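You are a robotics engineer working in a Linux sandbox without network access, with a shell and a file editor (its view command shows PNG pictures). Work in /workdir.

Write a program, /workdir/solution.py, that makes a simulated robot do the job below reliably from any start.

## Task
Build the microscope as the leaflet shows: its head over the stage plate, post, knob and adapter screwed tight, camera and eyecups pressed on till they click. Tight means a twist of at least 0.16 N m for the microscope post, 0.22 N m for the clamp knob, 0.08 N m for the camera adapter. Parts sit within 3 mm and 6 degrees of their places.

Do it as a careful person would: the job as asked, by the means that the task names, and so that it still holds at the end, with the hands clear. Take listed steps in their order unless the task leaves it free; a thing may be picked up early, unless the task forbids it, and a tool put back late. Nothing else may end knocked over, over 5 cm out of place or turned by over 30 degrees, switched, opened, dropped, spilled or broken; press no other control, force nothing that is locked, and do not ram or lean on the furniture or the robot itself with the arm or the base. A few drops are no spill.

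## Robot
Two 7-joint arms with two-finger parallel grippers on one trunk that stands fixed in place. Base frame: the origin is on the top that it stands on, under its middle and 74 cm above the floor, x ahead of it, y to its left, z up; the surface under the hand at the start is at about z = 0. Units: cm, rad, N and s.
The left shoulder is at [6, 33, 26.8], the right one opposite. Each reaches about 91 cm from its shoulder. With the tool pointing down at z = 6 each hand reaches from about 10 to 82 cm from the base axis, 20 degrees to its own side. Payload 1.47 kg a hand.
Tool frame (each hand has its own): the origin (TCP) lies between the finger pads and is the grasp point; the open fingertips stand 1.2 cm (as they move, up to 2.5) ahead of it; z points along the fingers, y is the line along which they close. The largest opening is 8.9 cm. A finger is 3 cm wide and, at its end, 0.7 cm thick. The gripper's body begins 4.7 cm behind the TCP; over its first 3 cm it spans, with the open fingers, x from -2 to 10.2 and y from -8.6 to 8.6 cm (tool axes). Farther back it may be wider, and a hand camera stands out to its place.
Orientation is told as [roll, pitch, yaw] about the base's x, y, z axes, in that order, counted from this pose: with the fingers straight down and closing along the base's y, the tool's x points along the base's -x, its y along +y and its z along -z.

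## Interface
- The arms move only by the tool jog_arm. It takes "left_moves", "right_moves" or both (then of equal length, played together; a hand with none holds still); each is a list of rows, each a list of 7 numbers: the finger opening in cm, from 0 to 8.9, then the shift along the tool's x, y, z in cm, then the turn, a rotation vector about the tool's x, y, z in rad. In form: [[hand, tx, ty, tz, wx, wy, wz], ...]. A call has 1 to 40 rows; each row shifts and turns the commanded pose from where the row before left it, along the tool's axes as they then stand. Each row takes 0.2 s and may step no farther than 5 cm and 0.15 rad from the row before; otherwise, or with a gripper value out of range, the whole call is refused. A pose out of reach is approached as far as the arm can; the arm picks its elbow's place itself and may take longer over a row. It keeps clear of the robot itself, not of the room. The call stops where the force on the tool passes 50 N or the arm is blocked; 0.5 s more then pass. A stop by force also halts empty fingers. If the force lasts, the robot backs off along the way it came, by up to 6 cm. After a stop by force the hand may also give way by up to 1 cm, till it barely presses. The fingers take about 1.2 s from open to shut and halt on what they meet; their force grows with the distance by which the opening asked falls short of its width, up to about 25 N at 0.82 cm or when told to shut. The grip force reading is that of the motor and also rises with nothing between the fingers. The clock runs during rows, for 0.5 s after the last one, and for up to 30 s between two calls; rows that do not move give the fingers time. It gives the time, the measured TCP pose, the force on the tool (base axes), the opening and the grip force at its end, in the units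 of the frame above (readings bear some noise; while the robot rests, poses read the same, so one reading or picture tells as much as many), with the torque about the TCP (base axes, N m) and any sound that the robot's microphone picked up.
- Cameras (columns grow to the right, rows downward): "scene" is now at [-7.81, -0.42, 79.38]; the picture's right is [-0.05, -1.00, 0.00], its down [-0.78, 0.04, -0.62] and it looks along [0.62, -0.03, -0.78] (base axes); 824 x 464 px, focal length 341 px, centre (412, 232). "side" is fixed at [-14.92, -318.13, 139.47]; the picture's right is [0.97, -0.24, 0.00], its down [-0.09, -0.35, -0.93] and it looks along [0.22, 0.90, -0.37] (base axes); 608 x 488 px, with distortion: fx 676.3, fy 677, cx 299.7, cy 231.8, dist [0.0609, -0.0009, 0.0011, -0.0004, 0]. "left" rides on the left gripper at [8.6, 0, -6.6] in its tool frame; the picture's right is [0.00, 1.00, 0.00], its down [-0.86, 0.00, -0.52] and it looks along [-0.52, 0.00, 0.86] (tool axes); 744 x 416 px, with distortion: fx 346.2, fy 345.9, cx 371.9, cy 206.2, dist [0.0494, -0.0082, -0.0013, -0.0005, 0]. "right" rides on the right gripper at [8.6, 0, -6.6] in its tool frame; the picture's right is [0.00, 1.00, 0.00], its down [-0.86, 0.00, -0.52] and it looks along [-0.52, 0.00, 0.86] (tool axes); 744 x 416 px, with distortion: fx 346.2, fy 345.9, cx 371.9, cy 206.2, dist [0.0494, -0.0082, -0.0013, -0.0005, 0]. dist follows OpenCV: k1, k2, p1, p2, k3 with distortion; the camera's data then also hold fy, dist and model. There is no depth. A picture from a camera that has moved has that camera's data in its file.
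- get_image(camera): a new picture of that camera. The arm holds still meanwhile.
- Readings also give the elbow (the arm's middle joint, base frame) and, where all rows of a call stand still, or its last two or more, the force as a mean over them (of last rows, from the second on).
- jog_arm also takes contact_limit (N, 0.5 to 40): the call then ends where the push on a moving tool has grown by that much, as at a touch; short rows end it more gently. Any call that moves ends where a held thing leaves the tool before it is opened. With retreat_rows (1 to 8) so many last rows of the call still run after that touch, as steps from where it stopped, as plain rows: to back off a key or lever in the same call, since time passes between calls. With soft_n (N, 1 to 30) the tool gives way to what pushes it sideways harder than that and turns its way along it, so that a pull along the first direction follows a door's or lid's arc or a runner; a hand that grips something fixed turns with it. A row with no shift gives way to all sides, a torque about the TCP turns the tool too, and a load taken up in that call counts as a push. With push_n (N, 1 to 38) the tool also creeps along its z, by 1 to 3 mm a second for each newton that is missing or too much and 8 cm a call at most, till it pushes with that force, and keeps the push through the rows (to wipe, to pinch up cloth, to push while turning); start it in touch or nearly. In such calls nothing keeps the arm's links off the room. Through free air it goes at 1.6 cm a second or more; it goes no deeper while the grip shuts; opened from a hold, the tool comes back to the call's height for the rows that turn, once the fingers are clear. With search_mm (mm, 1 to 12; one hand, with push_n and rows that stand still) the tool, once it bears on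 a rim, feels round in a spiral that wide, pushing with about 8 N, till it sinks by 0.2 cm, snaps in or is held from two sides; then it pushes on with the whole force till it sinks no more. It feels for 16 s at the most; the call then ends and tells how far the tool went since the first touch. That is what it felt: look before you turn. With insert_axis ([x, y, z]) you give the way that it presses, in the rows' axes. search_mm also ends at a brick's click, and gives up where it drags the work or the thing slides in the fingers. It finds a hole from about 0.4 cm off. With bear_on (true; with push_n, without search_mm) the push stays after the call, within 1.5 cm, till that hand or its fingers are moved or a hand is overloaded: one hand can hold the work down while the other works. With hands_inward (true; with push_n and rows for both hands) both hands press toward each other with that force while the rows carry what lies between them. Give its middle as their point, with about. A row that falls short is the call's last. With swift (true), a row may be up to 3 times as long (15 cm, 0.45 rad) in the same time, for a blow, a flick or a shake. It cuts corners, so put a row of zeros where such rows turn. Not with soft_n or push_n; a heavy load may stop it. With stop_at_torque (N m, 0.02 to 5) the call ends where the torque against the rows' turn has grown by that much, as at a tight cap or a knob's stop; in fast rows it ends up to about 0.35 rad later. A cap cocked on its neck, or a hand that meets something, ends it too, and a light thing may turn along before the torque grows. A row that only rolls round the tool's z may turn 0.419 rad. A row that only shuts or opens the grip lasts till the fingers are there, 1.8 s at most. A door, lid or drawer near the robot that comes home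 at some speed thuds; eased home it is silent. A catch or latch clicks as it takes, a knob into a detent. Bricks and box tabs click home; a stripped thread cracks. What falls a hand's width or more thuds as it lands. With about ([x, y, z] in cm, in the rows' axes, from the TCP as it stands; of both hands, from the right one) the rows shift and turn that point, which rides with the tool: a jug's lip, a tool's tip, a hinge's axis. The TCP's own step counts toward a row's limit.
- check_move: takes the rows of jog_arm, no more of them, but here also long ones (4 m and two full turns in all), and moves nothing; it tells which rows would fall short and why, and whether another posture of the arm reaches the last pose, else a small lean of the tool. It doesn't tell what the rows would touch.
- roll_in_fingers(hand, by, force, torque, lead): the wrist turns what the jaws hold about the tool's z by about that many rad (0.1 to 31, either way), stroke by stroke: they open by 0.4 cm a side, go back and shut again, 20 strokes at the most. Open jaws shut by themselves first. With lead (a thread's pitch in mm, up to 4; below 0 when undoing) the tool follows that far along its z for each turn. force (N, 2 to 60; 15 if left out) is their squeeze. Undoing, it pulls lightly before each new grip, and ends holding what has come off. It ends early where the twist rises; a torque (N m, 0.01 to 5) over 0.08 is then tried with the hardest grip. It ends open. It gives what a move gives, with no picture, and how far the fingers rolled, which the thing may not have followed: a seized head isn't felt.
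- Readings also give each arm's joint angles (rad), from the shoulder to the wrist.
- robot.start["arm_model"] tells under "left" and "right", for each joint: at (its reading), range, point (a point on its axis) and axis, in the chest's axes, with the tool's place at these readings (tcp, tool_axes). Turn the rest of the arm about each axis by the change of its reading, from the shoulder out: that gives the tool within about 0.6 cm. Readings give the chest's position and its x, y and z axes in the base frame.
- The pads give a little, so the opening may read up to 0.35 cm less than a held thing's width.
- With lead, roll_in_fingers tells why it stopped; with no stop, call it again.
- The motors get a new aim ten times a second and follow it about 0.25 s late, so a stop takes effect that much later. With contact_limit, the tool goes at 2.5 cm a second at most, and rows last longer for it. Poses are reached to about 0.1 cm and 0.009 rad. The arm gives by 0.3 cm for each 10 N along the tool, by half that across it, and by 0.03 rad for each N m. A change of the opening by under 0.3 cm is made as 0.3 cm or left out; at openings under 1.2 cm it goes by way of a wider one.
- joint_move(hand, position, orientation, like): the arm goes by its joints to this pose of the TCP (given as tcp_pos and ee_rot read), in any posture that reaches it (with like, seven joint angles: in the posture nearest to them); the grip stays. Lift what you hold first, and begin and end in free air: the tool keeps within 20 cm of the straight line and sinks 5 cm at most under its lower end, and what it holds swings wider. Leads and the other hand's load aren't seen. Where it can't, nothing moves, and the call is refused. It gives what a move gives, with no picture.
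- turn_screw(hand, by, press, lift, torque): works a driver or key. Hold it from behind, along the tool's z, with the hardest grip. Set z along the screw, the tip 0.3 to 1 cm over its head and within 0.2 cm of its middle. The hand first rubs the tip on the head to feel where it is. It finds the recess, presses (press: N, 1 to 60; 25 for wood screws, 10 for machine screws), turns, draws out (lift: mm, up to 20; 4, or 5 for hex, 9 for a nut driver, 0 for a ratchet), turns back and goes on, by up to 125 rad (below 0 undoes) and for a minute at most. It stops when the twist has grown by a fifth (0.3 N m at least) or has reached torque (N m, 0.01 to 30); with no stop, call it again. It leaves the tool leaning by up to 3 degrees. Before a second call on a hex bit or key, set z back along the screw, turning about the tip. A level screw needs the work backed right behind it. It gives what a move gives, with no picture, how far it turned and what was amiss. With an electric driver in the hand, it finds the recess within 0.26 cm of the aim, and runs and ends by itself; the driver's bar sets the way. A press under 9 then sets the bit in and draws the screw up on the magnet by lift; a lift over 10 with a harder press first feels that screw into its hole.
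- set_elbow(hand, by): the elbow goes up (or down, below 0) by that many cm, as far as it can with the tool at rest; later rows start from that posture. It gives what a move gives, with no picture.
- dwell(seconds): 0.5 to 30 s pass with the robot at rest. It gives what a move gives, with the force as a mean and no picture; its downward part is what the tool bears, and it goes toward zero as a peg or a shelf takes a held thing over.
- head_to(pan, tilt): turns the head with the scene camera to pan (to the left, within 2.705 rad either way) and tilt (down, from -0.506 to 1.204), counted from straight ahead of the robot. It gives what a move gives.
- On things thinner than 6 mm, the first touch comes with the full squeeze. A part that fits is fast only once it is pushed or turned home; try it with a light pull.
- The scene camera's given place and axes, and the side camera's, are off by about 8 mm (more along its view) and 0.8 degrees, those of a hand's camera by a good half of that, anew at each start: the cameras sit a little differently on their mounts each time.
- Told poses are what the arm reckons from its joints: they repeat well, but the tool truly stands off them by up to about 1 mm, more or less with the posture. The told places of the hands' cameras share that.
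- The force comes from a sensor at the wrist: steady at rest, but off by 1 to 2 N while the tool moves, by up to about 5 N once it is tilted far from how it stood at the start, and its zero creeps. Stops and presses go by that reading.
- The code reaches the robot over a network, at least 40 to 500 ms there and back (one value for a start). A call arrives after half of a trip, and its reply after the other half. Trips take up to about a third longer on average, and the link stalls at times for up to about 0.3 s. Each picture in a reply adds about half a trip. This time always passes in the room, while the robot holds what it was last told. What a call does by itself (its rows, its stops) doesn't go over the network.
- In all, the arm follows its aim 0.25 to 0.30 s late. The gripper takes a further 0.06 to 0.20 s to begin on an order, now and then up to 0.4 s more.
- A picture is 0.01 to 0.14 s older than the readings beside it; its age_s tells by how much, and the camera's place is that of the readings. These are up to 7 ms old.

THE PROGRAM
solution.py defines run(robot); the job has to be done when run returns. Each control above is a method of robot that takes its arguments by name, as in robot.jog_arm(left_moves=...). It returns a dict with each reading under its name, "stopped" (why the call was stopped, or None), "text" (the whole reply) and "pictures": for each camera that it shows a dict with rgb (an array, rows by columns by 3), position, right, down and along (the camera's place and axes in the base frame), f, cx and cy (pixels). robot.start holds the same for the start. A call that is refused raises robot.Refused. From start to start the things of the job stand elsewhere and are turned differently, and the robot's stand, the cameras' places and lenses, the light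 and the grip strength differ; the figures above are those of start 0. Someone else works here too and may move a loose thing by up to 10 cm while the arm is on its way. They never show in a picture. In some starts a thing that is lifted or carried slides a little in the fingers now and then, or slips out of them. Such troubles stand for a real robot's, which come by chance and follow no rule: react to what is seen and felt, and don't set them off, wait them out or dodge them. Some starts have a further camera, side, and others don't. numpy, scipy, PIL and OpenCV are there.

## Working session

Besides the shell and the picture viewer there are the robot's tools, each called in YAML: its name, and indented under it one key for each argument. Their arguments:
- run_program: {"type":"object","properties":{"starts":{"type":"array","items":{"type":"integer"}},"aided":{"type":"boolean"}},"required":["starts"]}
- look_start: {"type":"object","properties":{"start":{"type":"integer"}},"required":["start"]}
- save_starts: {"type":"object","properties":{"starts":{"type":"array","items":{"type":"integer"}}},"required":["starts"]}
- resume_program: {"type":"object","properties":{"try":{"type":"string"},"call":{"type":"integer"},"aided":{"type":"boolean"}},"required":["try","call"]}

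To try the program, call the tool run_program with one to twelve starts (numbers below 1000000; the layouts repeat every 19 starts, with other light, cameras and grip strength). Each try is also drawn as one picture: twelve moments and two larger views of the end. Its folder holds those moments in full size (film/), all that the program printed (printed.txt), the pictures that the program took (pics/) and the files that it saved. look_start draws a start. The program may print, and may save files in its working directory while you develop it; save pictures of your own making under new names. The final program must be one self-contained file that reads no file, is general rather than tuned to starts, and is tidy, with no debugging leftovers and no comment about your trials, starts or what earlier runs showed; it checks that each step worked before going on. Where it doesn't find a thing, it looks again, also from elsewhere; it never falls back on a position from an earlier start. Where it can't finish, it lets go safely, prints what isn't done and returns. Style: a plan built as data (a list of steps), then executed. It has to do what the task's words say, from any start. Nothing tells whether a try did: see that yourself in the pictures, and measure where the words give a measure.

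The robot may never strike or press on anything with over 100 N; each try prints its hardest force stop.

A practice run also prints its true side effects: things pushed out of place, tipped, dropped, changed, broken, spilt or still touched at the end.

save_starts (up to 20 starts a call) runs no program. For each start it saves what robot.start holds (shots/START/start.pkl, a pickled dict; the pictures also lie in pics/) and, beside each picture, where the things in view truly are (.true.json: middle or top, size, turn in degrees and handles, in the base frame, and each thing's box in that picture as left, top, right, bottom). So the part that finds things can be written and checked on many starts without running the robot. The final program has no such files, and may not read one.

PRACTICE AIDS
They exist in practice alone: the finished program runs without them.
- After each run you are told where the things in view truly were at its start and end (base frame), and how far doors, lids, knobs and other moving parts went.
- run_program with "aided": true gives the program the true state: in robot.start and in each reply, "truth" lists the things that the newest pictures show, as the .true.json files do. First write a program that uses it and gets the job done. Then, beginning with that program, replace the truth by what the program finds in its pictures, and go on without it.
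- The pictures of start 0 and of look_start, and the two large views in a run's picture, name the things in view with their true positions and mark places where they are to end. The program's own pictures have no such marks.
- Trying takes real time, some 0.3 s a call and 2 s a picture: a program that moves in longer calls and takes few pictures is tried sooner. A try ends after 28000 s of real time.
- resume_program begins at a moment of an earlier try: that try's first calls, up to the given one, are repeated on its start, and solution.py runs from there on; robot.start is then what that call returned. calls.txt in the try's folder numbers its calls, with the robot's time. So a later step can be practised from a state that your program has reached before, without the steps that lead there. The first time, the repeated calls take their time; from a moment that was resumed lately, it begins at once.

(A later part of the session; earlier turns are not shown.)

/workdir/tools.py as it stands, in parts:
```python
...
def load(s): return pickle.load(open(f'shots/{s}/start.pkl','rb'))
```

```bash
cd /workdir && cat build.py dev/rec.py dev/resume.py dev/main_resume.py dev/x1.py dev/env.py dev/show.py dev/pics.py dev/mock.py tools.py; ls runs shots
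```

```text
import sys,glob
s=''.join(open(f).read()+('\n' if i else '') for i,f in enumerate([]))
parts=[open(f).read().strip('\n') for f in sorted(glob.glob('/workdir/src/*.py'))]
for a in sys.argv[1:]: parts.append(open('/workdir/dev/'+a+'.py').read().strip('\n'))
open('/workdir/solution.py','w').write('\n\n\n'.join(parts)+'\n')
compile(open('/workdir/solution.py').read(),'solution.py','exec')
import pickle as _pickle, time as _time, traceback as _tb
_REC=[None]; _CHECK={}; _NOTES=[]
np.set_printoptions(precision=2,suppress=True,linewidth=200)
def _fmt(a):
    if isinstance(a,(float,np.floating)): return '%.2f'%a
    return str(a).replace('\n',' / ')
def note(*a):
    _NOTES.append('[%d] '%(len(_REC[0].log)-1)+' '.join(_fmt(x) for x in a))
def checkpoint(job,name):
    ix={id(t):i for i,t in enumerate(job.bench.things)}
    _CHECK[name]=dict(call=len(_REC[0].log)-1,things=[(t.kind,t.T.copy(),t.built,t.sunk) for t in job.bench.things],built={k:ix[id(t)] for k,t in job.bench.built.items()},
        hands=[dict(mount=h.mount,white=h.white,correction=h.correction,opening=h.opening,spread=h.spread,load_width=h.load_width,grip=h.grip,load=ix.get(id(h.load))) for h in job.hands],readings={k:v for k,v in job.hands[0].readings.items() if k!='pictures'})
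    note('==',name,'t',job.hands[0].readings['t'])
def restore(robot,state,start):
    class R:
        def __getattr__(s,n): return getattr(robot,n)
    r=R(); r.start=start; job=Job(r); job.hands[0].readings.update(state['readings']); b=job.bench
    b.things=[Thing(*t) for t in state['things']]; b.built={k:b.things[i] for k,i in state['built'].items()}; b.set_room(b.one('mat').T)
    for h,d in zip(job.hands,state['hands']):
        h.__dict__.update(d); h.load=None if d['load'] is None else b.things[d['load']]
    return job
class Recorder:
    """dev only: logs every call for offline replay"""
    def __init__(s, robot):
        s._r=robot; s.start=robot.start; s.Refused=robot.Refused; s.log=[('start',{},s._strip(robot.start))]
    def _strip(s,rep):
        rep=dict(rep)
        if rep.get('pictures'): rep['pictures']={c:{k:v for k,v in p.items() if k!='rgb'} for c,p in rep['pictures'].items()}
        return rep
    def __getattr__(s,name):
        f=getattr(s._r,name)
        def call(**k):
            try: rep=f(**k)
            except s._r.Refused as e:
                s.log.append((name,k,str(e))); raise
            s.log.append((name,k,s._strip(rep))); return rep
        return call
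_run=run
def run(robot):
    r=_REC[0]=Recorder(robot)
    try: _run(r)
    except Exception: note(_tb.format_exc()[-500:]); print(_tb.format_exc()[-100:])
    finally:
        _pickle.dump(r.log,open('log.pkl','wb')); _pickle.dump(_CHECK,open('check.pkl','wb')); open('notes.txt','w').write('\n'.join(_NOTES)+'\n'); print('cpu %.0f'%_time.process_time())
# usage: python3 dev/resume.py RUN CHECKPOINT [main file]; builds a solution.py that goes on from that checkpoint
from env import *
import base64,subprocess,zlib
run,name=sys.argv[1:3]; d=rundir(run)
state=pickle.load(open(d+'/check.pkl','rb'))[name]
start=pickle.load(open(d+'/log.pkl','rb'))[0][2]
if os.path.exists(d+'/origin.pkl'): start,offset=pickle.load(open(d+'/origin.pkl','rb'))
else: offset=0
log=pickle.load(open(d+'/log.pkl','rb'))
refused=sum(isinstance(r,str) for n,a,r in log[:state['call']+1])
call=state['call']+offset
blob=base64.b64encode(zlib.compress(pickle.dumps((state,{k:v for k,v in start.items() if k!='pictures'},call)))).decode()
body=open('dev/'+sys.argv[3]+'.py').read() if len(sys.argv)>3 else '''def go(job,name):
    for step in PLAN:
        if step.name not in job.bench.built:
            checkpoint(job,step.name); job.install(step)
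'''
open('dev/main_resume.py','w').write(f'''import base64,zlib,pickle
{body}
def run(robot):
    state,start,call=pickle.loads(zlib.decompress(base64.b64decode({blob!r})))
    pickle.dump((start,call),open('origin.pkl','wb'))
    go(restore(robot,state,start),{name!r})
''')
subprocess.run(['python3','build.py','main_resume','rec'])
print(os.path.basename(d),'call',call,'refused before',refused,'t',state['readings']['t'])
import base64,zlib,pickle
def go(job,name):
    for step in PLAN:
        if step.name not in job.bench.built:
            checkpoint(job,step.name); job.install(step)

def run(robot):
    state,start,call=pickle.loads(zlib.decompress(base64.b64decode('eJztWQlUU9fWDqOAiDPOGn1aJ4wJSSAoeK4CvWIUrFNVVAzJhQQzmcERFAdUXuNzSvVBVbRqfWiLU7UtRU4c6zxVVGpVFEGQKjhbK/LOHRKmEFn/6/qX763etYTLOd/Z99v77H2Gz2TXz8MFLOpJMvcxuUolSqVZfMPkbpAr1PF681TU6KKSGMwmX7VRpZ3LiZFqdARHZVQaFBKdTjLXbPKO0RFSjVpv0BmlBvM6s8mNQppNTdQyGrLOLGalmEOdYs3LzWPMfcROYlex6zKz3MPkJjPM1RLkIOc4kTl1Bd3vYnIKNkdGRo6oQg/1Q8wymGNTQ5Ob+e8sfldVDr68vGBE5YnRkMU8wizDuZOWCIxpB1actb/bLOd1GwNYGMvuUwHst9fHmUkay80m11iJnjDLm8i9SM/k3rX9aoOY/rS6uWhSZTkIHKDZofdIB7N8FdzuIApMW5j4uEVaBBZztOWLXR7p8LfiIZNI3Njlg/w/HTYSvE3rmL3747fg2r3UDRlLI+F29dzLU5uOgneXDQ0jPdJwVy3+xfLgPYxppiicJo84xRyDUUfoHbL9UOLaRElI4pSEwSFZzvJW8fHbykELzMvnDvcYSDrCviMY3h1y3Y7tmLJdgI39Mf7vqB2+DJu3Mw7hXNck4mXLxLB4yLxjgkVNMek4yajVi64M2fh0IdH+lhh06F4cUoWcCmudLJiujGhUaKkkkBMSmUOmponSgRJkeXGTlIj0TYvBwHVO4n2VybD1E11c0sxwrOuwU6uKsxbDyKbusn8i3O7z0/O0/bXwJHjxpWdbkWXPD0k9dj1MBpnOI3okzdOC/dtPz9+JcIn785sv9XjYaKaecRqpUc+W6FQO6XZeNjPUFZkfeZzFX/ZsGSy7HX1XUZoCAm4vWLI7KxxbIxhzeuXzZSDr8JQhiQiXve3Jg3Q+G264/XL0NBcW9mOXMznjS1Kg6Hrvzp5lA8HZXS+eLke4Iny1b6fL/RrIktp0yZx11ysJYpbj+urukuM1GdVNoXTSd8A9HVzAnYD3xOHAefLNv2MHwzHR4gnTmjVJh7eeXssIR7j5+unn2g/VgVZLNnmznKvAMpHh1M2MMBgqSn8ZO1YH57Ub9c+HiOvLPsbTRVEujebqqtXoHadrZHl2zijEoGrO1mkrXNNB0+BXW7Pbq8DLt+I7vVFUl+/qmRbVNB2WvHTd2A3hsneVffVWvwD0+MJHV5jzDrSeO1n4PHUG3L3kcWivSwtg5oN3F75HTC/eUJ+oynJufFSlEhWhkzjkOlhz2+k1so1NOpLtslsID6RljB9liANrz37c9Js1IzBre9sO32Z5tC0Hx30XPzuiuQB8RD6snIVDMQYPmXb4yYq1e1kI13aEBSsp/LXxpTVDrYl1yPSBR8Eklls5eMQ5uHGOQAM6Xd76PER7EUQLuIQ4ZzRmbY8/UHKj69tywO5QNmh3WAY0aiPGj+segDF4yLSDyJxT/t2cysFNw9KvAw3XGs20qd4giSfYWqXE4DhhR7sY2waj6c2Ypo7q5p0OXBXsgpJMI6jQyB6qiiKwf51YcL/SPR3qtx7MEyPcCuXIImOaGnbNHp/2ZO0fYN/1sLiDTWfBICMv/n6iCgz/LtnzKpqqJ2G8M87yxqeBBzGX0CoIqWO2N1p1Er1A1m/vG/8yfOfFIT3TVMmqsAS4Zt7AHSkuwzFr+9Ouzrw3CFe8duzxW7gUnNm4J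O30QiHG4K3t8DSvi6Ic4e6MGfHp76UljQ2vPMERyUVHHm0gF+7AvN76NvLdQ1Z9vteHEx8G14WoX9yzhGHW9s+40afIrL6pOVDwexIB2s5dKTQhkgze2g6bPR0+ncS1WPWT/I/ZjSZpaiKRSbQGQucwok1GJXrnI+NLONGXpM09YEdWh593vZwDnF0uXrjI/wSztt9RZQpbIZwhH6t0vv4PUMHzOZQ6oB/G4CHTDouyew0re1cOyj1n+XXouL3xpaWUqLQOmbblvCp0mb4aiP13i2+9K4djvvxReLJSBzsKCy77XYjAWo7OiLiISio9uNujlqGrQcjfuozhLtwAvM9tch49p5WF0OfNazZjA2yVecu8PdEAS4ND8CMoo+fFr99RMbXRS6t8kSOSr/N/Wh/KmwcPFuVNvUSuhvnYeFedBJyd/2O/LlURGK9dEl/zthwWHDic0vvxXPjM692+hEWb4PqJXxa/lbGxlRt9vQ8lbYJnc7s9mP80FiZtCUk0I6ceS49ZPGIav/67o3KSGh0H9N3D8WvJYnJeX3R1YZwHjBr4x4aCqwqYsVKld4aRmLXdIzh6mRpx6P/8xhaVaDNcA/KGFHwmxBi8tR006b2vvQzhzvX7dHRJReOLabUjkul9f/7sFCLZbl1Khizv0ZBc8emx0tNJ4Fuo+zZ1ohiztk/4uu8zspJBleej6e5aeI+7NqdrihBj8JBpBxV5bxeQ21TI5iu5aT+VNpYkYXKLNSqUBjO6jsg7ip3ksWIvk6eSiDOwqcQVNzd56RTxcuufPvIR4ibyYWJ3+SCxm9HkJpeoZdS1hbzOuKk0RrXj3flw6sefkyfaEZsKru9B529DMDa7MjUCbK7IePtg/yWQ+3NU8Vl8JOzQvYOZxL3U3ThV+kUE6Di5+badmRthzyud7o1bGgFH5wzuu3JrBBTn//E9icsYxy1RDCxqlNsmt9lyhd3twyWFYtk+ejL5xGF3yWcRgbWPDVckyqQYNdoLXcnQFcyg0Kgduqp5eGgpecS5fPHQnD19R8MXoate9dingKxXGe3CTxwFcV3d0wwno8DlH3SyAvIYWNmqV1qL60NY4zr7Gj9aD2Z8t2nq070KMCAzf+3wW3dz35wufXiOvAxcO3xflZcJG+VqE42WUKOrpRnH2BI8q828u+i4p9VRJ2k39IouoBIduhDKW9a+Esrb1r8QhnrI4sjnJTAvQyiTa7xO8Z6lzfPdyW7ZS0DZfuOBzVXlMPzNgsyVQwpyt2S8Gzh60e/g0tUV10JR+4yyPFlU9hL4zul29081cmDZGLxWMRbCoDtn7ws0cvhkm4/8otPL3NyBbXvsQPhxsyb0fVHVGmtUCFyVGuRtpJHM8K8cse2/QLvhAArwrLfeTr9ZDPBrz1/Xrv1bIix86Ls9Ys9lOOVS7w3NthhASHnHpIsIpzvfruUX2Tro+/xWeb+jv8D1LY9W7R+cCFY43yL6rNcB9qvF68mSPOgb9eZ20vtuZzRb+TcNZ+UA6iGw5eQTL8NO4h9dGmyMpbJS/q0jz6xfcMygmsmfjaMY/ohjrekGeY48V34k1COuZjrJTzryoPmFe2kro0tBzrmrrzb1x8CvQwN+Hb+0EGJaRZfz39wFD1Z85btugAwUtgvZ/gxlyInOh7tY1ksBq/1nPT1KNoH+7h3zxQjf+s6k4wVXZ8B7CxXRy6JL4cNekUsFR3tgjfLgfKSRMHmQxUOJNeSS10Rv0Gi1BMovk6uBmGMwTyxzZrEMg9hCfz6H50UupDEGqTYGXVsGsaOFAg6X58fm8Tj+QX5sPo8jFE2lMQQRo9OgYdEDuBwuV+DHRr/9ReiXP4cbxGdAs3UKvSEmTqOTEgjJ4/AoGJ8G18IYNLqZRhKErKF+LodHY7kCBkaWbsxshcwgH8QWcXjC6lYtobN+gmv1IEGjUBvYEnW8ktBTRvkBgaRVf24QbTYQfQR5I6C+5S8SkX8JAqhGK3lCGauZTdIO4AT4sf2DqBCggAh4U+kdpkac+HwO1x9ZFgRxgpAtAY8TFGRF2SJVHSgu6SMKt8DfCqodKS4ZKeuP2pCagaJtMYGy4WpGSsAJDKzRXCtUXKajTqyQLSFfRNkUiBjTAjIuQQKe7YM8ToCI/ksotPnJxGsAjxNIxsJfxBGQERNy/BE3qZzQG9goWgpyH2LyhraHghvACQyyYiRzKB4oXbik/1wul4oDd6ofk2w0Aa6tkcu8U61Tp3qRsgtbK1H7sQ3ooECHSiggISI0K2aTkwFtLskTz6HnvMm7ZsaT5wIcEztR+w6OfWRGP7Pa4BigXwhT0xq5T4GhNnbUlSeZb3F4uSyl6/ef/IZbWLmzTn0bNJEwtahbA9QI8CSNfNJx+DOfenB4mm4hTC3rVQQ9ZPP3n5DWc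ZDT58XRVVP64nA7RWg+YWpepzrIfXMk7Vqr+iVixsEP9MeYb9WcfPpb1xMfrZHr9uLgjGVJK/WGlTjcv5d9/IsdhTh4bX25gtqj7gzGwSuEZB/fiIPn56hvEqYatUNHk8u4i4WMCNFuu+6F4itgotmsVhnRcGzxqil9XhzDLcMrSXQIjoW9I73vRpi8a9YTTdYWffk6Q07Cgjc45tnjUtH0oakolvUKix7C+F//hTC1ql9o1BjrqorDpXTYbS9okusWHZqA1m2oXlNrO5Vntlmzfq7eFMC7geKTO8s34/A2M+/Q9LUH76PSuTio8png2n6dsZoJeEO6GzgSjbK60bRGPdIG/yBTsywFtwQnMUEVpzP8fWoXJoVPtvpre8EGnaEmD81vdZGSWCqkFQwKdAy4V9Y5dIDNRYL6urXVhqvVbQuu7cWKIxC72rVMz+DuHYVjX13Ix8FvZDaOfU2YPCU6VYxKIyOU1B7nSuYg9eYsYcYUt/RqvVB0AodFB1cUyiuW4vBG1YaehrGrcMy5096YrJyhOLzwxDlgcC8tyvMx/wpNXvEJbnGrWq74ze8+unPo0PwQVoctHpqwNX1XrMYx5oVyxMLyn1B1pO0dHGPNzbu/bUlvomEs3HXhcfPgA0UoX8NznLapBzrCvqFJoNZfkiPi5sc0gEUstWQqWVli7a2ThyXbift7ui3M6RvHPp7EFHDAxSnk8kN3t7CODmfWPSzoV2pxoo0HU2OzkPH+TDcgE0+7vVHdQ/OtawaVrjNxTFhBvSAnXSVzFLbUq588sKKGE+B+tIXMPhyUMEtXLR/B7cruVZzhpTjM/0f39WMOB+OwpHTO1cpnh+ju687eEdnThCjRbg3smJE7G6UIte7J6Hl5lErWaQUObshvfvb1zGY4yHwx6cClxBR69I2Z3vs/L72Hg0frmhbcvpJqKw+621oVsF+d8kA+uuuVChldYKn0Q5hc0DJprhMdPb2BYJ3I2G27jgrBoNEoY2oWJ6xbdLVp1Cs6HPSr0V1du1aWtvgS6DJNLTRkoSV0cGKxKLfKqlR8z6Gn0O7GVCk8K92P6sIXlYXr85PF+bk43Mss1uCVB2HeE+WDW1wOLPf1nHCESOhE2/mAqyyhZzVFWw1ZHJeY/W6QR63K3XBLaBG9PmODH1N1QY9uSRXgcNwyzFqKIcyuQ3UDetJxC4cqyymomD6l06Ax3cMKGGo96Z0blfcb2jiRMKDaw/oFBmoWGCxZPaCgWaeZqNKow8LoOkv/qbN9p23u5InD81nFvNdbVuPg8SINS37TRHcX5i+MPZSVhINSlz3flTb/HQd76VKi41OyJ6rZ0lFOOCh89Cb03ZS1OLR8lyxQnbhGj75PJyfCWbfAWgXGz+zHHe8vqVFpttRNCKA9tBZXgohJX2zYXTrU1WFhM4MSBlVHxVZU0PoR6wvNzPbpujvje5kZjcyJTkVI1Owax5brzIoJ71uPgA9pqrYjSN0Rx6zHS9vp0XZo5FB6GXXw0LMlSqVmNlvCNhh1arYkVmM0sA1ygk2uJL317HlsTRy97LCY86DFh7ZHmDozd0m2Qs3WIRsB7D6UYVJj62s2LSbNUITYGrXNJlsqJ/dSGTt2LluiZ6uMUjn5ezb6J9HPIGSDKaRUo1IhKwiGTiYEW42sKxWE3moIfQ1xUyrUhB85OE6iQ25o1PHkH7YPxaNTYj2Ogv8CjoEfIMc+5J8UK6ptNoHOrHqFGnGi2Cl0erIHkaBPnNbbkDXncGi2Jt9AWp79v2ZfmyHM9apL/ajRlj+ksHWtQ5Ln/yGy7EvBKVqNmV2wj5ldaHvZbF0T6s5K0Ifor0+cAn1Np0dDlEpChm7Fa+iLLCmP6TQz0PFJ7Fxv7vw/SF/qBtyf+wGuHnVXOH5tjtMUKN0k6hnoFowYERI0M5J4iQLd+jQ6tkLPlhNKGTtOp1GxDbM1KDHR2dguQQQlOZI9aDfUG3WoQ6MmzEajfenzDC19klpYHeGTL+QE8ijVTyDwY/P5nMDAusJntexE6lD2BM+GEbVVvDqQ2lKnKLABqZPbgNQZIKI1zoBA+jc/iHSE4x/AiLQCWvqkJDpOoCCojtw5gJZ8BXyOyI8tRAh7cmcgJzAAjedxOWR0BBwRz57aWdMz+zJng5CGAlRf4qQi1IDEybMvcXLREDoYfG4gHRSekIwRlxJx0YcChJQgLKBiJAjg19U4BZSIzQ+gYhTA8Q/6TwTO2kLmf6BsysurxSU7uubQX+ituPpWjd2jxDY7umb9c7/tYN+AruloRAO6pqMhdnTN7ocp3vZ1TZvjDemaxdRdHuCwiPyV+Bhd+t17onv9Fhxz7kzJazi8iG756HSBg9fUbjYGt7hVPjsUvvVsfV3T0sKLkTPDi6n/FcKxEZOZE449X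bP+xWJoPHW9s6drOoylfV3T0ZD36pr2JtmOrmmdAPu6pk1ZbkjXBGWvLuT7Lu9fUxtghEmM5dqeFAVwuJfWgXDwiomvxQWd9lrERtrRNbGWzBXHMiyOmYORvSiDf66uWT889qUT+931cH/pmn/pmn/pmv8duuY3f5KuuefD1zW//5/XNY/8z+uaZ+romucaoWte+P/RNY3iG8vNnH8Dl8bFOw==')))
    pickle.dump((start,call),open('origin.pkl','wb'))
    go(restore(robot,state,start),'clamp knob')
def go(job,name):
    step=[s for s in PLAN if name.startswith(s.name)][-1]; hand=[h for h in job.hands if h.load][0]; thing=hand.load
    now=hand.T@inverse(hand.grip)
    view=hand.look(); job.refit_load(hand,view); job.refit_microscope([view],[s.moved(view.tool@inverse(hand.grip)) for s in MODELS[thing.kind]])
    goal=min(alike(step.kind,job.seat_of(step)),key=lambda T:gap(T,now)[1]); axis=goal[:3,2]
    tool=lambda h: shifted(goal,axis*h)@hand.grip
    def rep(tag): 
        d=inverse(goal)@hand.T@inverse(hand.grip); note(tag,(hand.readings['stopped'] or '')[:90],d[:3,3],spin_vector(d[:3,:3]),hand.reading('wrist_force'),hand.readings['t'])
    hand.move(tool(step.depth+0.4),stride=0.5); rep('above')
    hand.move(tool(0.3),stride=0.5,contact_limit=5,soft_n=1.5); rep('soft')
    along=(hand.T[:3,:3].T@-axis).tolist()
    hand.jog(hand.still(3),push_n=4,insert_axis=along); rep('push4')
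    hand.jog(hand.still(5),push_n=4,insert_axis=along,soft_n=1.5); rep('push4 soft')
    hand.jog(hand.still(5),push_n=8,insert_axis=along); rep('push8')
    hand.jog(hand.still(3)); rep('still')
    job.release(hand); rep('released')
import sys,glob,os; os.chdir('/workdir'); sys.path.insert(0,'/workdir'); sys.path.insert(0,'/workdir/dev')
from tools import *
for _f in sorted(glob.glob('src/*.py')): exec(compile(open(_f).read(),_f,'exec'))
np.set_printoptions(precision=2,suppress=True,linewidth=200)
def overlay(v,items,size=400,pad=14,centre=None):
    O=[(Outline(v,S,T),T) for S,T in items]; pts=[o.locate(T)[0] for o,T in O if len(o.points)]
    if not pts: return np.zeros((size,size,3),np.uint8)
    at=np.vstack(pts)
    lo=np.maximum(at.min(0)-pad,0).astype(int); hi=np.minimum(at.max(0)+pad,v.size).astype(int); k=size/max(hi-lo)
    im=cv2.resize((255*(v.raw[lo[1]:hi[1],lo[0]:hi[0]]/255.)**0.6).astype(np.uint8),None,fx=k,fy=k,interpolation=cv2.INTER_CUBIC)
    for p in at: cv2.circle(im,tuple((((p-lo)*k-0.5)*16).astype(int)),12,(255,40,0),-1,cv2.LINE_AA,4)
    return im
def rundir(run):
    a=str(run).split('_'); return glob.glob(f'/workdir/runs/{int(a[0]):03d}_start'+(a[1] if len(a)>1 else '*'))[0]
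def getlog(run):
    d=rundir(run); log=pickle.load(open(d+'/log.pkl','rb'))
    files=sorted(f for f in glob.glob(d+'/pics/*.png') if not os.path.basename(f).startswith('000_')); files.sort(key=lambda f:int(os.path.basename(f).split('_')[0])); k=0
    k=len(files)-sum(len(r['pictures']) for n,a,r in log[1:] if isinstance(r,dict) and r.get('pictures'))
    class Lazy(dict):
        def __missing__(s,key):
            if key=='rgb': return np.array(Image.open(s['file']).convert('RGB'))
            raise KeyError(key)
    for c,p in list((log[0][2].get('pictures') or {}).items()): log[0][2]['pictures'][c]=Lazy(p,file=f'{d}/pics/000_{c}.png')
    for name,a,rep in log[1:]:
        if isinstance(rep,dict) and rep.get('pictures'):
            for c,p in list(rep['pictures'].items()):
                rep['pictures'][c]=Lazy(p,file=files[k]); assert files[k].endswith(c+'.png'),(files[k],c); k+=1
    return log
def start_of(run): return int(rundir(run).split('start')[-1])
class Replay:
    class Refused(Exception): pass
    class End(BaseException): pass
    def __init__(s,run,upto=None): s.log=getlog(run); s.start=s.log[0][2]; s.n=0; s.upto=upto or len(s.log)-1
    def __getattr__(s,name):
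        def call(**k):
            s.n+=1
            if s.n>s.upto: raise s.End('end')
            nm,a,rep=s.log[s.n]
            if nm!=name: raise s.End(f'diverged at {s.n}: {name} vs {nm}')
            if isinstance(rep,str): raise s.Refused(rep)
            return rep
        return call
def pics_of(log): return [(i,a['camera'],rep['pictures'][a['camera']],rep) for i,(n,a,rep) in enumerate(log) if n=='get_image']

SURVEYS=['6_0']+[f'7_{s}' for s in range(20,31)]+[f'8_{s}' for s in range(32,38)]
NAMES={'stage plate':'stage plate','spot lamp':'lamp','spacer sleeve':'sleeve','focus arm':'focus arm','microscope head':'head','eyepiece':'eyepiece','microscope post':'post','clamp knob':'knob','eyecup':'eyecup','camera adapter':'adapter','microscope camera':'camera','microscope leaflet':'leaflet','microscope base':'base'}
def survey_data(run):
    log=getlog(run); r=Replay(run); readings=dict(r.start); hands={s:Hand(r,s,readings) for s in('left','right')}; views={'left':[],'right':[]}
    tr=truth(start_of(run)%19); b=[t for t in tr if 'base' in t['name']][0]['centre']
    for i,c,p,rep in pics_of(log)[:14]:
        v=View(p); v.tool=v.told@inverse(CAMERA_MOUNT); v.screens=[s.moved(v.tool) for s in finger_solids(8.9)]; views[c].append(v)
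    for c,h in hands.items():
        base,st=calibrate(h,views[c][:3],pose((b[0]+1,b[1]-1,0.7)))
        for v in views[c][3:]: v.set_mount(h.mount); v.set_white(h.white)
    return list(hands.values()),views,base,tr

exec(open('dev/rec.py').read().split('class Recorder')[0])
def note(*a): print(*[_fmt(x) for x in a])
def checkpoint(job,name): pass
def job_at(run,name):
    log=getlog(run); st=pickle.load(open(rundir(run)+'/check.pkl','rb'))[name]
    start=log[0][2] if not os.path.exists(rundir(run)+'/origin.pkl') else pickle.load(open(rundir(run)+'/origin.pkl','rb'))[0]
    r=Replay(run); r.n=st['call']; return restore(r,st,start)
from env import *
log=pickle.load(open(rundir(sys.argv[1])+'/log.pkl','rb'))
for a in sys.argv[2:]:
    r=a.split('-')
    for i in range(int(r[0]),int(r[-1])+1):
        n,k,rep=log[i]
        side=k.get('hand') or k.get('camera') or ('left' if 'left_moves' in k else 'right')
        kk={x:(len(v) if 'moves' in x else np.round(v,2) if isinstance(v,(list,float)) else v) for x,v in k.items() if x not in('like','hand')}
        if isinstance(rep,str): print(i,n,kk,rep); continue
        if n=='get_image': print(i,n,kk); continue
        extra=[l for l in rep['text'].split('\n') if not l.startswith(('left_','right_','chest','head pan','t:')) and 'joints allow' not in l and 'pics/' not in l]
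        print(i,n,kk,'t',rep['t'],'|',*[np.array(rep[side+'_'+x]) for x in('tcp_pos','ee_rot','wrist_force','wrist_torque','grip_width')],rep.get(side+'_mean force',''),'|',' / '.join(extra)[:400])
from env import *
P=pics_of(getlog(sys.argv[1])); want=list(map(int,sys.argv[2:])); ims=[]
for i,c,p,r in P:
    if i in want:
        im=(255*(p['rgb']/255.)**0.75).astype(np.uint8); cv2.putText(im,str(i),(4,20),0,0.7,(255,0,0),2); ims.append(im)
montage(ims,2,'pics/m1.png')
# kinematic stand-in for the robot (no physics); pictures are blank
class Mock:
    class Refused(Exception): pass
    def __init__(s,start):
        s.start=start; s.st={k:v for k,v in start.items() if k not in('pictures',)}; s.arms={h:Arm(start,h) for h in('left','right')}; s.n=0; s.trace=[]
    def _set(s,h,q):
        T=s.arms[h].tools(q)[0]; s.st[h+'_joint angles']=list(q); s.st[h+'_tcp_pos']=list(T[:3,3]); s.st[h+'_ee_rot']=list(Rotation.from_matrix(T[:3,:3]@TOOL_DOWN).as_euler('xyz'))
    def _rep(s,dt=1,stopped=None): s.n+=1; s.st['t']+=dt; return dict(s.st,stopped=stopped,text='')
    def joint_move(s,hand,position,orientation,like): s._set(hand,np.array(like)); return s._rep(2)
    def jog_arm(s,left_moves=None,right_moves=None,**k):
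        for h,rows in(('left',left_moves),('right',right_moves)):
            if not rows: continue
            q=np.array(s.st[h+'_joint angles']); T=s.arms[h].tools(q)[0]
            for r in rows:
                T=T@pose(r[1:4],spin(r[4:])); qq,ok=s.arms[h].solve(T[None],q); q=qq[0]
                if not ok[0]: print('   MOCK: out of reach',h,T[:3,3],q)
            s._set(h,q); s.st[h+'_grip_width']=rows[-1][0]
        return s._rep(0.5+0.2*len(left_moves or right_moves))
    def get_image(s,camera):
        p=dict(s.start['pictures'][camera]); T=s.arms[camera].tools(np.array(s.st[camera+'_joint angles']))[0]@CAMERA_MOUNT
        p.update(position=T[:3,3],right=T[:3,0],down=T[:3,1],along=T[:3,2]); return dict(s._rep(0.1),pictures={camera:p})
import json, glob, pickle, numpy as np, cv2
from PIL import Image
def truth(s):
    out=[]
    for f in sorted(glob.glob(f'shots/{s}/pics/*.true.json')):
        for t in json.load(open(f))['things']:
            k=(t['name'],tuple(t['centre']))
            if k not in [(o['name'],tuple(o['centre'])) for o in out]: out.append(t)
    return out
def montage(ims, cols, out, scale=1):
    h=max(i.shape[0] for i in ims); w=max(i.shape[1] for i in ims)
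    rows=(len(ims)+cols-1)//cols
    M=np.zeros((rows*h,cols*w,3),np.uint8)
    for k,i in enumerate(ims):
        if i.ndim==2: i=np.dstack([i]*3)
        M[(k//cols)*h:(k//cols)*h+i.shape[0],(k%cols)*w:(k%cols)*w+i.shape[1]]=i
    if scale!=1: M=cv2.resize(M,None,fx=scale,fy=scale,interpolation=cv2.INTER_AREA if scale<1 else cv2.INTER_CUBIC)
    Image.fromarray(M).save(out)
def load(s): return pickle.load(open(f'shots/{s}/start.pkl','rb'))
runs:
002_start0
003_start0
004_start0
005_start0
006_start0
007_start20
007_start21
007_start22
007_start23
007_start24
007_start25
007_start26
007_start27
007_start28
007_start29
007_start30
007_start31
008_start32
008_start33
008_start34
008_start35
008_start36
008_start37
009_start23
010_start23
011_start23
012_start23
013_start23
014_start23
015_start23

shots:
0
1
10
11
12
13
14
15
16
17
18
2
3
4
5
6
7
8
9
```

```bash
cd /workdir && cat runs/015_start23/notes.txt | tail -80; ls runs/015_start23; python3 dev/show.py 15 160-170
```

```text
[217] above  [ 0.12 -0.05  2.2 ] [ 0.6 -0.1 -1.5] [-0.1   0.05 -0.09] 3.07 []
[218] insert  [ 0.   -0.03 -0.01] [ 0.8 -0.2 -1.1] [-0.06  0.06 -0.12] 3.07 []
[219] press  [ 0.01 -0.01 -0.02] [ 4.9 -1.2  1.7] [-0.09  0.06 -0.09] 3.07 []
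[219] == right eyepiece touch t 1091.90
[225] microscope [-0.04 -0.    0.03] 0.00 0.54
[225] seated right eyepiece [-0.01  0.09  0.02] [ 0.01  0.01 -0.  ] 0.59
[225] == left eyecup t 1099.60
[225] leg eyecup left 5 2.49 [60.24  5.69 23.77] True
[230] refit eyecup [ 0.03 -0.01 -0.  ] up [-0.01  0.01  1.  ] 0.46
[230] leg eyecup left 5 2.55 [60.24  5.69 23.77] True
[233] there eyecup [-0.    0.06  0.21] 0.36
[233] refit eyecup [-0.02 -0.   -0.01] up [-0.    0.02  1.  ] 0.38
[235] descent None [-0.02 -0.04 -0.01] [ 0.2 -0.3 -0.6]
[236] there eyecup [0.02 0.02 0.11] 0.31
[237] width 1.67 3.44 [0.  1.1 1.6] 27.0
[239] TROUBLE the fingers missed the eyecup None
[239] leg eyecup left 5 2.62 [60.24  5.69 23.77] True
[243] refit eyecup [-0.09 -0.03 -0.  ] up [0.01 0.01 1.  ] 0.49
[243] leg eyecup left 5 2.56 [60.24  5.69 23.77] True
[245] there eyecup [0.02 0.05 0.13] 0.35
[245] refit eyecup [ 0.01 -0.02  0.  ] up [-0.01  0.01  1.  ] 0.40
[247] descent None [ 0.01 -0.03 -0.08] [ 0.4  0.1 -1.2]
[248] there eyecup [-0.03  0.01  0.04] 0.33
[249] width 1.77 3.44 [0.5 1.2 2.4] 27.0
[251] TROUBLE the fingers missed the eyecup None
[251] leg eyecup left 5 2.61 [60.24  5.69 23.77] True
[255] refit eyecup [-0.09 -0.    0.01] up [0.   0.01 1.  ] 0.48
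[255] leg eyecup left 5 2.54 [60.24  5.69 23.77] True
[259] there eyecup [-0.04  0.02  0.11] 0.45
[259] refit eyecup [-0.01  0.   -0.01] up [0.01 0.   1.  ] 0.47
[261] descent None [0.04 0.01 0.07] [-0.1 -0.5 -0.4]
[262] there eyecup [-0.   -0.03 -0.01] 0.26
[263] width 1.71 3.44 [-0.6 -1.   0.4] 26.8
[265] TROUBLE the fingers missed the eyecup None
[265] leg eyecup left 5 2.51 [60.24  5.69 23.77] True
[270] refit eyecup [ 0.1  -0.11 -0.01] up [0.01 0.01 1.  ] 0.45
[270] leg eyecup left 5 2.63 [60.24  5.69 23.77] True
[273] there eyecup [-0.03  0.02  0.15] 0.43
[273] refit eyecup [-0.    0.01  0.05] up [-0.01  0.01  1.  ] 0.44
[275] descent None [-0.01  0.07 -0.03] [ 0.4 -0.2 -1. ]
[276] there eyecup [ 0.03 -0.01  0.02] 0.27
[277] width 1.67 3.44 [-2.1  0.   2.1] 27.0
[279] TROUBLE the fingers missed the eyecup None
[279] leg eyecup left 5 2.33 [60.24  5.69 23.77] True
[284] refit eyecup [ 0.06 -0.12 -0.02] up [0.   0.01 1.  ] 0.46
[284] leg eyecup left 5 2.44 [60.24  5.69 23.77] True
[287] there eyecup [-0.04  0.    0.11] 0.43
[287] refit eyecup [-0.01 -0.    0.01] up [-0.01  0.01  1.  ] 0.43
[289] descent None [-0.02 -0.05 -0.01] [ 0.1 -0.3 -0.5]
[290] there eyecup [-0.   -0.    0.01] 0.28
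[291] width 1.67 3.44 [-1.4  0.6  2.6] 26.4
[293] TROUBLE the fingers missed the eyecup None
[293] leg eyecup left 5 2.32 [60.24  5.69 23.77] True
[298] refit eyecup [ 0.    0.05 -0.01] up [0.   0.02 1.  ] 0.47
[298] leg eyecup left 5 2.54 [60.24  5.69 23.77] True
[301] there eyecup [-0.05 -0.    0.11] 0.42
[301] refit eyecup [-0.01 -0.    0.02] up [-0.01  0.01  1.  ] 0.45
[303] descent None [ 0.1   0.01 -0.12] [ 0.1 -0.4 -0.2]
[304] there eyecup [-0.01 -0.01 -0.02] 0.27
[305] width 1.71 3.44 [-1.1 -0.2  2.2] 26.7
[307] TROUBLE the fingers missed the eyecup None
[307] leg eyecup left 5 2.27 [60.24  5.69 23.77] True
[312] refit eyecup [ 0.06 -0.03 -0.04] up [-0.01  0.02  1.  ] 0.47
[312] leg eyecup left 5 2.45 [60.24  5.69 23.77] True
[315] there eyecup [-0.05  0.03  0.1 ] 0.43
[315] refit eyecup [-0.01  0.02  0.03] up [-0.01  0.01  1.  ] 0.44
[317] descent None [-0.    0.01 -0.02] [ 0.2 -0.3 -0.5]
[318] there eyecup [0.02 0.   0.  ] 0.28
[319] width 1.67 3.44 [-0.7 -0.2  2. ] 27.0
[321] TROUBLE the fingers missed the eyecup None
[321] leg eyecup left 5 2.29 [60.24  5.69 23.77] True
[326] refit eyecup [-0.02 -0.02 -0.01] up [-0.    0.01  1.  ] 0.48
[326] leg eyecup left 5 2.42 [60.24  5.69 23.77] True
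[329] there eyecup [-0.04  0.02  0.11] 0.43
[329] refit eyecup [-0.02  0.02  0.04] up [-0.01  0.01  1.  ] 0.46
[331] descent None [0.03 0.   0.  ] [ 0.2 -0.5 -0.8]
[332] there eyecup [ 0.03  0.01 -0.01] 0.26
[333] width 1.67 3.44 [-0.3 -0.5  2. ] 26.9
[335] TROUBLE the fingers missed the eyecup None
[335] Traceback (most recent call last): /   File "solution.py", line 1796, in run /     try: _run(r) /          ~~~~^^^ /   File "solution.py", line 1753, in run /     go(restore(robot,state,start),'clamp knob') /     ~~^^^^^^^^^^^^^^^^^^^^^^^^^^^^^^^^^^^^^^^^^ /   File "solution.py", line 1748, in go /     checkpoint(job,step.name); job.install(step) /                                ~~~~~~~~~~~^^^^^^ /   File "solution.py", line 1724, in install /     raise Trouble('too many tries') / <run_path>.Trouble: too many tries / 
calls.txt
check.pkl
film
film.png
log.pkl
notes.txt
origin.pkl
pics
printed.txt
solution.py
160 joint_move {'position': array([50.39, 23.59, 38.88]), 'orientation': array([-0.01,  0.04,  2.77])} t 997.3 | [50.36 23.61 38.93] [-0.01  0.04  2.77] [ 0.5 -0.7 -1.1] [0.11 0.08 0.  ] 4.0  | 
161 joint_move {'position': array([51.72,  2.25, 28.41]), 'orientation': array([0.  , 0.  , 2.39])} t 998.8 | [51.66  2.2  28.32] [0.   0.01 2.39] [ 0.4 -0.4 -2. ] [ 0.06  0.07 -0.02] 4.0  | 
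162 get_image {'camera': 'left'}
163 jog_arm {'left_moves': 3} t 1000.3 | [51.66  2.27 27.27] [0.   0.   2.39] [ 0.3 -0.4 -1.1] [ 0.07  0.06 -0.01] 4.0  | 
164 jog_arm {'left_moves': 7, 'contact_limit': 4, 'soft_n': np.float64(1.5)} t 1002.3 | [51.71  2.19 26.24] [ 0.   -0.01  2.39] [ 0.8 -0.9  0. ] [0.06 0.1  0.  ] 4.0  | stopped in row 7 (left hand): the force on the tool changed by as much as was asked; the commanded pose now lies on the row's line, as far along as the tool got
165 jog_arm {'left_moves': 3, 'push_n': 3, 'insert_axis': array([0.01, 0.  , 1.  ])} t 1003.5 | [51.75  2.17 26.21] [ 0.   -0.    2.39] [ 0.5 -0.4  2.4] [ 0.06  0.07 -0.01] 4.0 [0.18, -0.29, 1.66] | 
166 jog_arm {'left_moves': 5, 'push_n': 8, 'insert_axis': array([0.01, 0.  , 1.  ])} t 1005.2 | [51.78  2.15 26.19] [0.   0.   2.39] [-0.6  0.8  7.9] [ 0.07  0.05 -0.01] 4.0 [-0.55, 0.55, 6.04] | 
167 jog_arm {'left_moves': 5, 'push_n': 14, 'insert_axis': array([0., 0., 1.])} t 1006.8 | [51.78  2.14 26.17] [0.   0.01 2.39] [-2.2  1.  13.2] [ 0.08  0.11 -0.01] 4.0 [-1.8, 0.87, 11.85] | 
168 jog_arm {'left_moves': 5, 'push_n': 20, 'insert_axis': array([-0.,  0.,  1.])} t 1008.5 | [51.76  2.15 26.06] [0.   0.01 2.39] [-5.2  3.2 18.4] [ 0.05  0.14 -0.02] 4.0 [-4.77, 2.72, 17.46] | heard: snap
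169 jog_arm {'left_moves': 5, 'push_n': 28, 'insert_axis': array([-0.,  0.,  1.])} t 1010.1 | [51.78  2.14 26.05] [0.   0.01 2.39] [-8.6  5.4 28.1] [ 0.15  0.22 -0.03] 4.0 [-7.86, 4.91, 25.83] | 
170 jog_arm {'left_moves': 1} t 1012.6 | [51.72  2.16 26.06] [0.   0.01 2.39] [ 0.7 -0.3 -0.7] [ 0.06  0.11 -0.01] 5.39 [0.56, -0.44, -0.52] | 
```

```bash
cd /workdir && cat shots/4/pics/000_scene.true.json | python3 -c "
import json,sys
d=json.load(sys.stdin)
for t in d['things']: print({k:v for k,v in t.items() if k!='box'})
print([k for k in d])
"; ls pics | head -80
```

```text
{'name': 'stage plate', 'centre': [45.2, 32.5, 1.1], 'size': [5.8, 5.8, 0.8], 'yaw': 130.0, 'tilt': 0, 'foot_top_z': [0.7, 1.5]}
{'name': 'spot lamp', 'centre': [56.4, -23.5, 1.5], 'size': [3.8, 1.8, 7.6], 'yaw': -53.0, 'tilt': 88, 'foot_top_z': [0.4, 2.6]}
{'name': 'spot lamp', 'centre': [65.9, -3.7, 1.5], 'size': [3.8, 1.8, 7.6], 'yaw': -39.0, 'tilt': 88, 'foot_top_z': [0.4, 2.6]}
{'name': 'spacer sleeve', 'centre': [60.6, -13.8, 6.2], 'size': [3.4, 3.2, 11.0], 'yaw': 102.0, 'tilt': 0, 'foot_top_z': [0.7, 11.7]}
{'name': 'focus arm', 'centre': [45.9, -13.5, 3.7], 'size': [7.4, 13.6, 6.0], 'yaw': 90.0, 'tilt': 0, 'foot_top_z': [0.7, 6.7]}
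{'name': 'microscope head', 'centre': [45.2, -24.2, 6.6], 'size': [9.6, 11.2, 11.8], 'yaw': 90.0, 'tilt': 0, 'foot_top_z': [0.7, 12.5]}
{'name': 'eyepiece', 'centre': [41.5, 21.5, 3.2], 'size': [3.1, 3.1, 5.0], 'yaw': 90.0, 'tilt': 0, 'foot_top_z': [0.7, 5.7]}
{'name': 'eyepiece', 'centre': [48.0, 21.5, 3.2], 'size': [3.1, 3.1, 5.0], 'yaw': 90.0, 'tilt': 0, 'foot_top_z': [0.7, 5.7]}
{'name': 'microscope post', 'centre': [51.3, 15.2, 2.4], 'size': [2.5, 2.5, 18.1], 'yaw': 90.0, 'tilt': 90, 'foot_top_z': [1.0, 3.9]}
{'name': 'clamp knob', 'centre': [67.1, 22.1, 1.4], 'size': [3.6, 3.6, 1.9], 'yaw': 10.0, 'tilt': 15, 'foot_top_z': [-0.1, 2.8]}
{'name': 'eyecup', 'centre': [54.7, 21.5, 1.5], 'size': [3.5, 3.3, 1.5], 'yaw': 90.0, 'tilt': 0, 'foot_top_z': [0.7, 2.2]}
{'name': 'eyecup', 'centre': [61.5, 21.5, 1.5], 'size': [3.5, 3.3, 1.5], 'yaw': 90.0, 'tilt': 0, 'foot_top_z': [0.7, 2.2]}
{'name': 'camera adapter', 'centre': [68.8, 13.1, 1.9], 'size': [3.4, 3.4, 3.8], 'yaw': -106.0, 'tilt': 0, 'foot_top_z': [0.0, 3.8]}
{'name': 'microscope camera', 'centre': [53.1, 35.4, 2.3], 'size': [4.0, 4.0, 3.8], 'yaw': -84.0, 'tilt': 14, 'foot_top_z': [0.0, 4.7]}
{'name': 'microscope leaflet', 'centre': [20.7, 3.4, 13.3], 'size': [42.0, 19.3, 26.5], 'yaw': 82.0, 'tilt': 0, 'foot_top_z': [0.0, 26.5]}
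{'name': 'microscope base', 'centre': [51.5, 2.0, 2.2], 'size': [17.0, 22.0, 3.0], 'yaw': 90.0, 'tilt': 0, 'foot_top_z': [0.7, 3.7]}
['time_s', 'things']
m1.png
m2.png
m3.png
```

```bash
cd /workdir; python3 - <<'E'
import pickle
log=pickle.load(open('runs/015_start23/log.pkl','rb'))
r=log[168][2]; print({k:v for k,v in r.items() if k!='text'}); print(r['text'])
E
ls runs/015_start23/film; python3 dev/pics.py 15 227 229 233 236
```

```text
{'stopped': None, 't': 1008.5, 'left_tcp_pos': [51.76, 2.15, 26.06], 'left_ee_rot': [0.003, 0.007, 2.391], 'left_wrist_force': [-5.2, 3.2, 18.4], 'left_mean force': [-4.77, 2.72, 17.46], 'left_wrist_torque': [0.05, 0.14, -0.02], 'left_grip_width': 4.0, 'left_gripper_force': 27.3, 'left_joint angles': [0.585, 0.255, 0.009, 1.628, 0.002, 1.253, -0.159], 'left_elbow': [16.4, 26.1, 53.79], 'right_tcp_pos': [32.96, -50.0, 42.04], 'right_ee_rot': [-0.002, 0.002, 1.573], 'right_wrist_force': [0.0, -0.8, -0.8], 'right_mean force': [-0.07, -0.73, -0.73], 'right_wrist_torque': [0.16, -0.07, -0.01], 'right_grip_width': 7.16, 'right_gripper_force': 0.1, 'right_joint angles': [-0.548, -0.482, -0.009, 1.941, -0.005, 1.681, 1.012], 'right_elbow': [-1.59, -28.41, 55.21], "left joints allow a turn about the tool's z of": [2.967, -3.316], 'chest position': [-0.01, -0.0, 26.79], 'chest axes': [[1.0, 0.0, 0.0004], [0.0, 1.0, 0.0], [-0.0004, 0.0, 1.0]], 'head pan, tilt': [0.054, 0.899], 'heard': 'snap', 'pictures': {}}
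t: 1008.5
left_tcp_pos: [51.76, 2.15, 26.06]
left_ee_rot: [0.003, 0.007, 2.391]
left_wrist_force: [-5.2, 3.2, 18.4]
left_mean force: [-4.77, 2.72, 17.46]
left_wrist_torque: [0.05, 0.14, -0.02]
left_grip_width: 4.0
left_gripper_force: 27.3
left_joint angles: [0.585, 0.255, 0.009, 1.628, 0.002, 1.253, -0.159]
left_elbow: [16.4, 26.1, 53.79]
right_tcp_pos: [32.96, -50.0, 42.04]
right_ee_rot: [-0.002, 0.002, 1.573]
right_wrist_force: [0.0, -0.8, -0.8]
right_mean force: [-0.07, -0.73, -0.73]
right_wrist_torque: [0.16, -0.07, -0.01]
right_grip_width: 7.16
right_gripper_force: 0.1
right_joint angles: [-0.548, -0.482, -0.009, 1.941, -0.005, 1.681, 1.012]
right_elbow: [-1.59, -28.41, 55.21]
left joints allow a turn about the tool's z of: [2.967, -3.316]
chest position: [-0.01, -0.0, 26.79]
chest axes: [[1.0, 0.0, 0.0004], [0.0, 1.0, 0.0], [-0.0004, 0.0, 1.0]]
head pan, tilt: [0.054, 0.899]
heard: snap
00_523s.png
01_552s.png
02_615s.png
03_648s.png
04_734s.png
05_843s.png
06_889s.png
07_1024s.png
08_1079s.png
09_1136s.png
10_1263s.png
11_1289s.png
```

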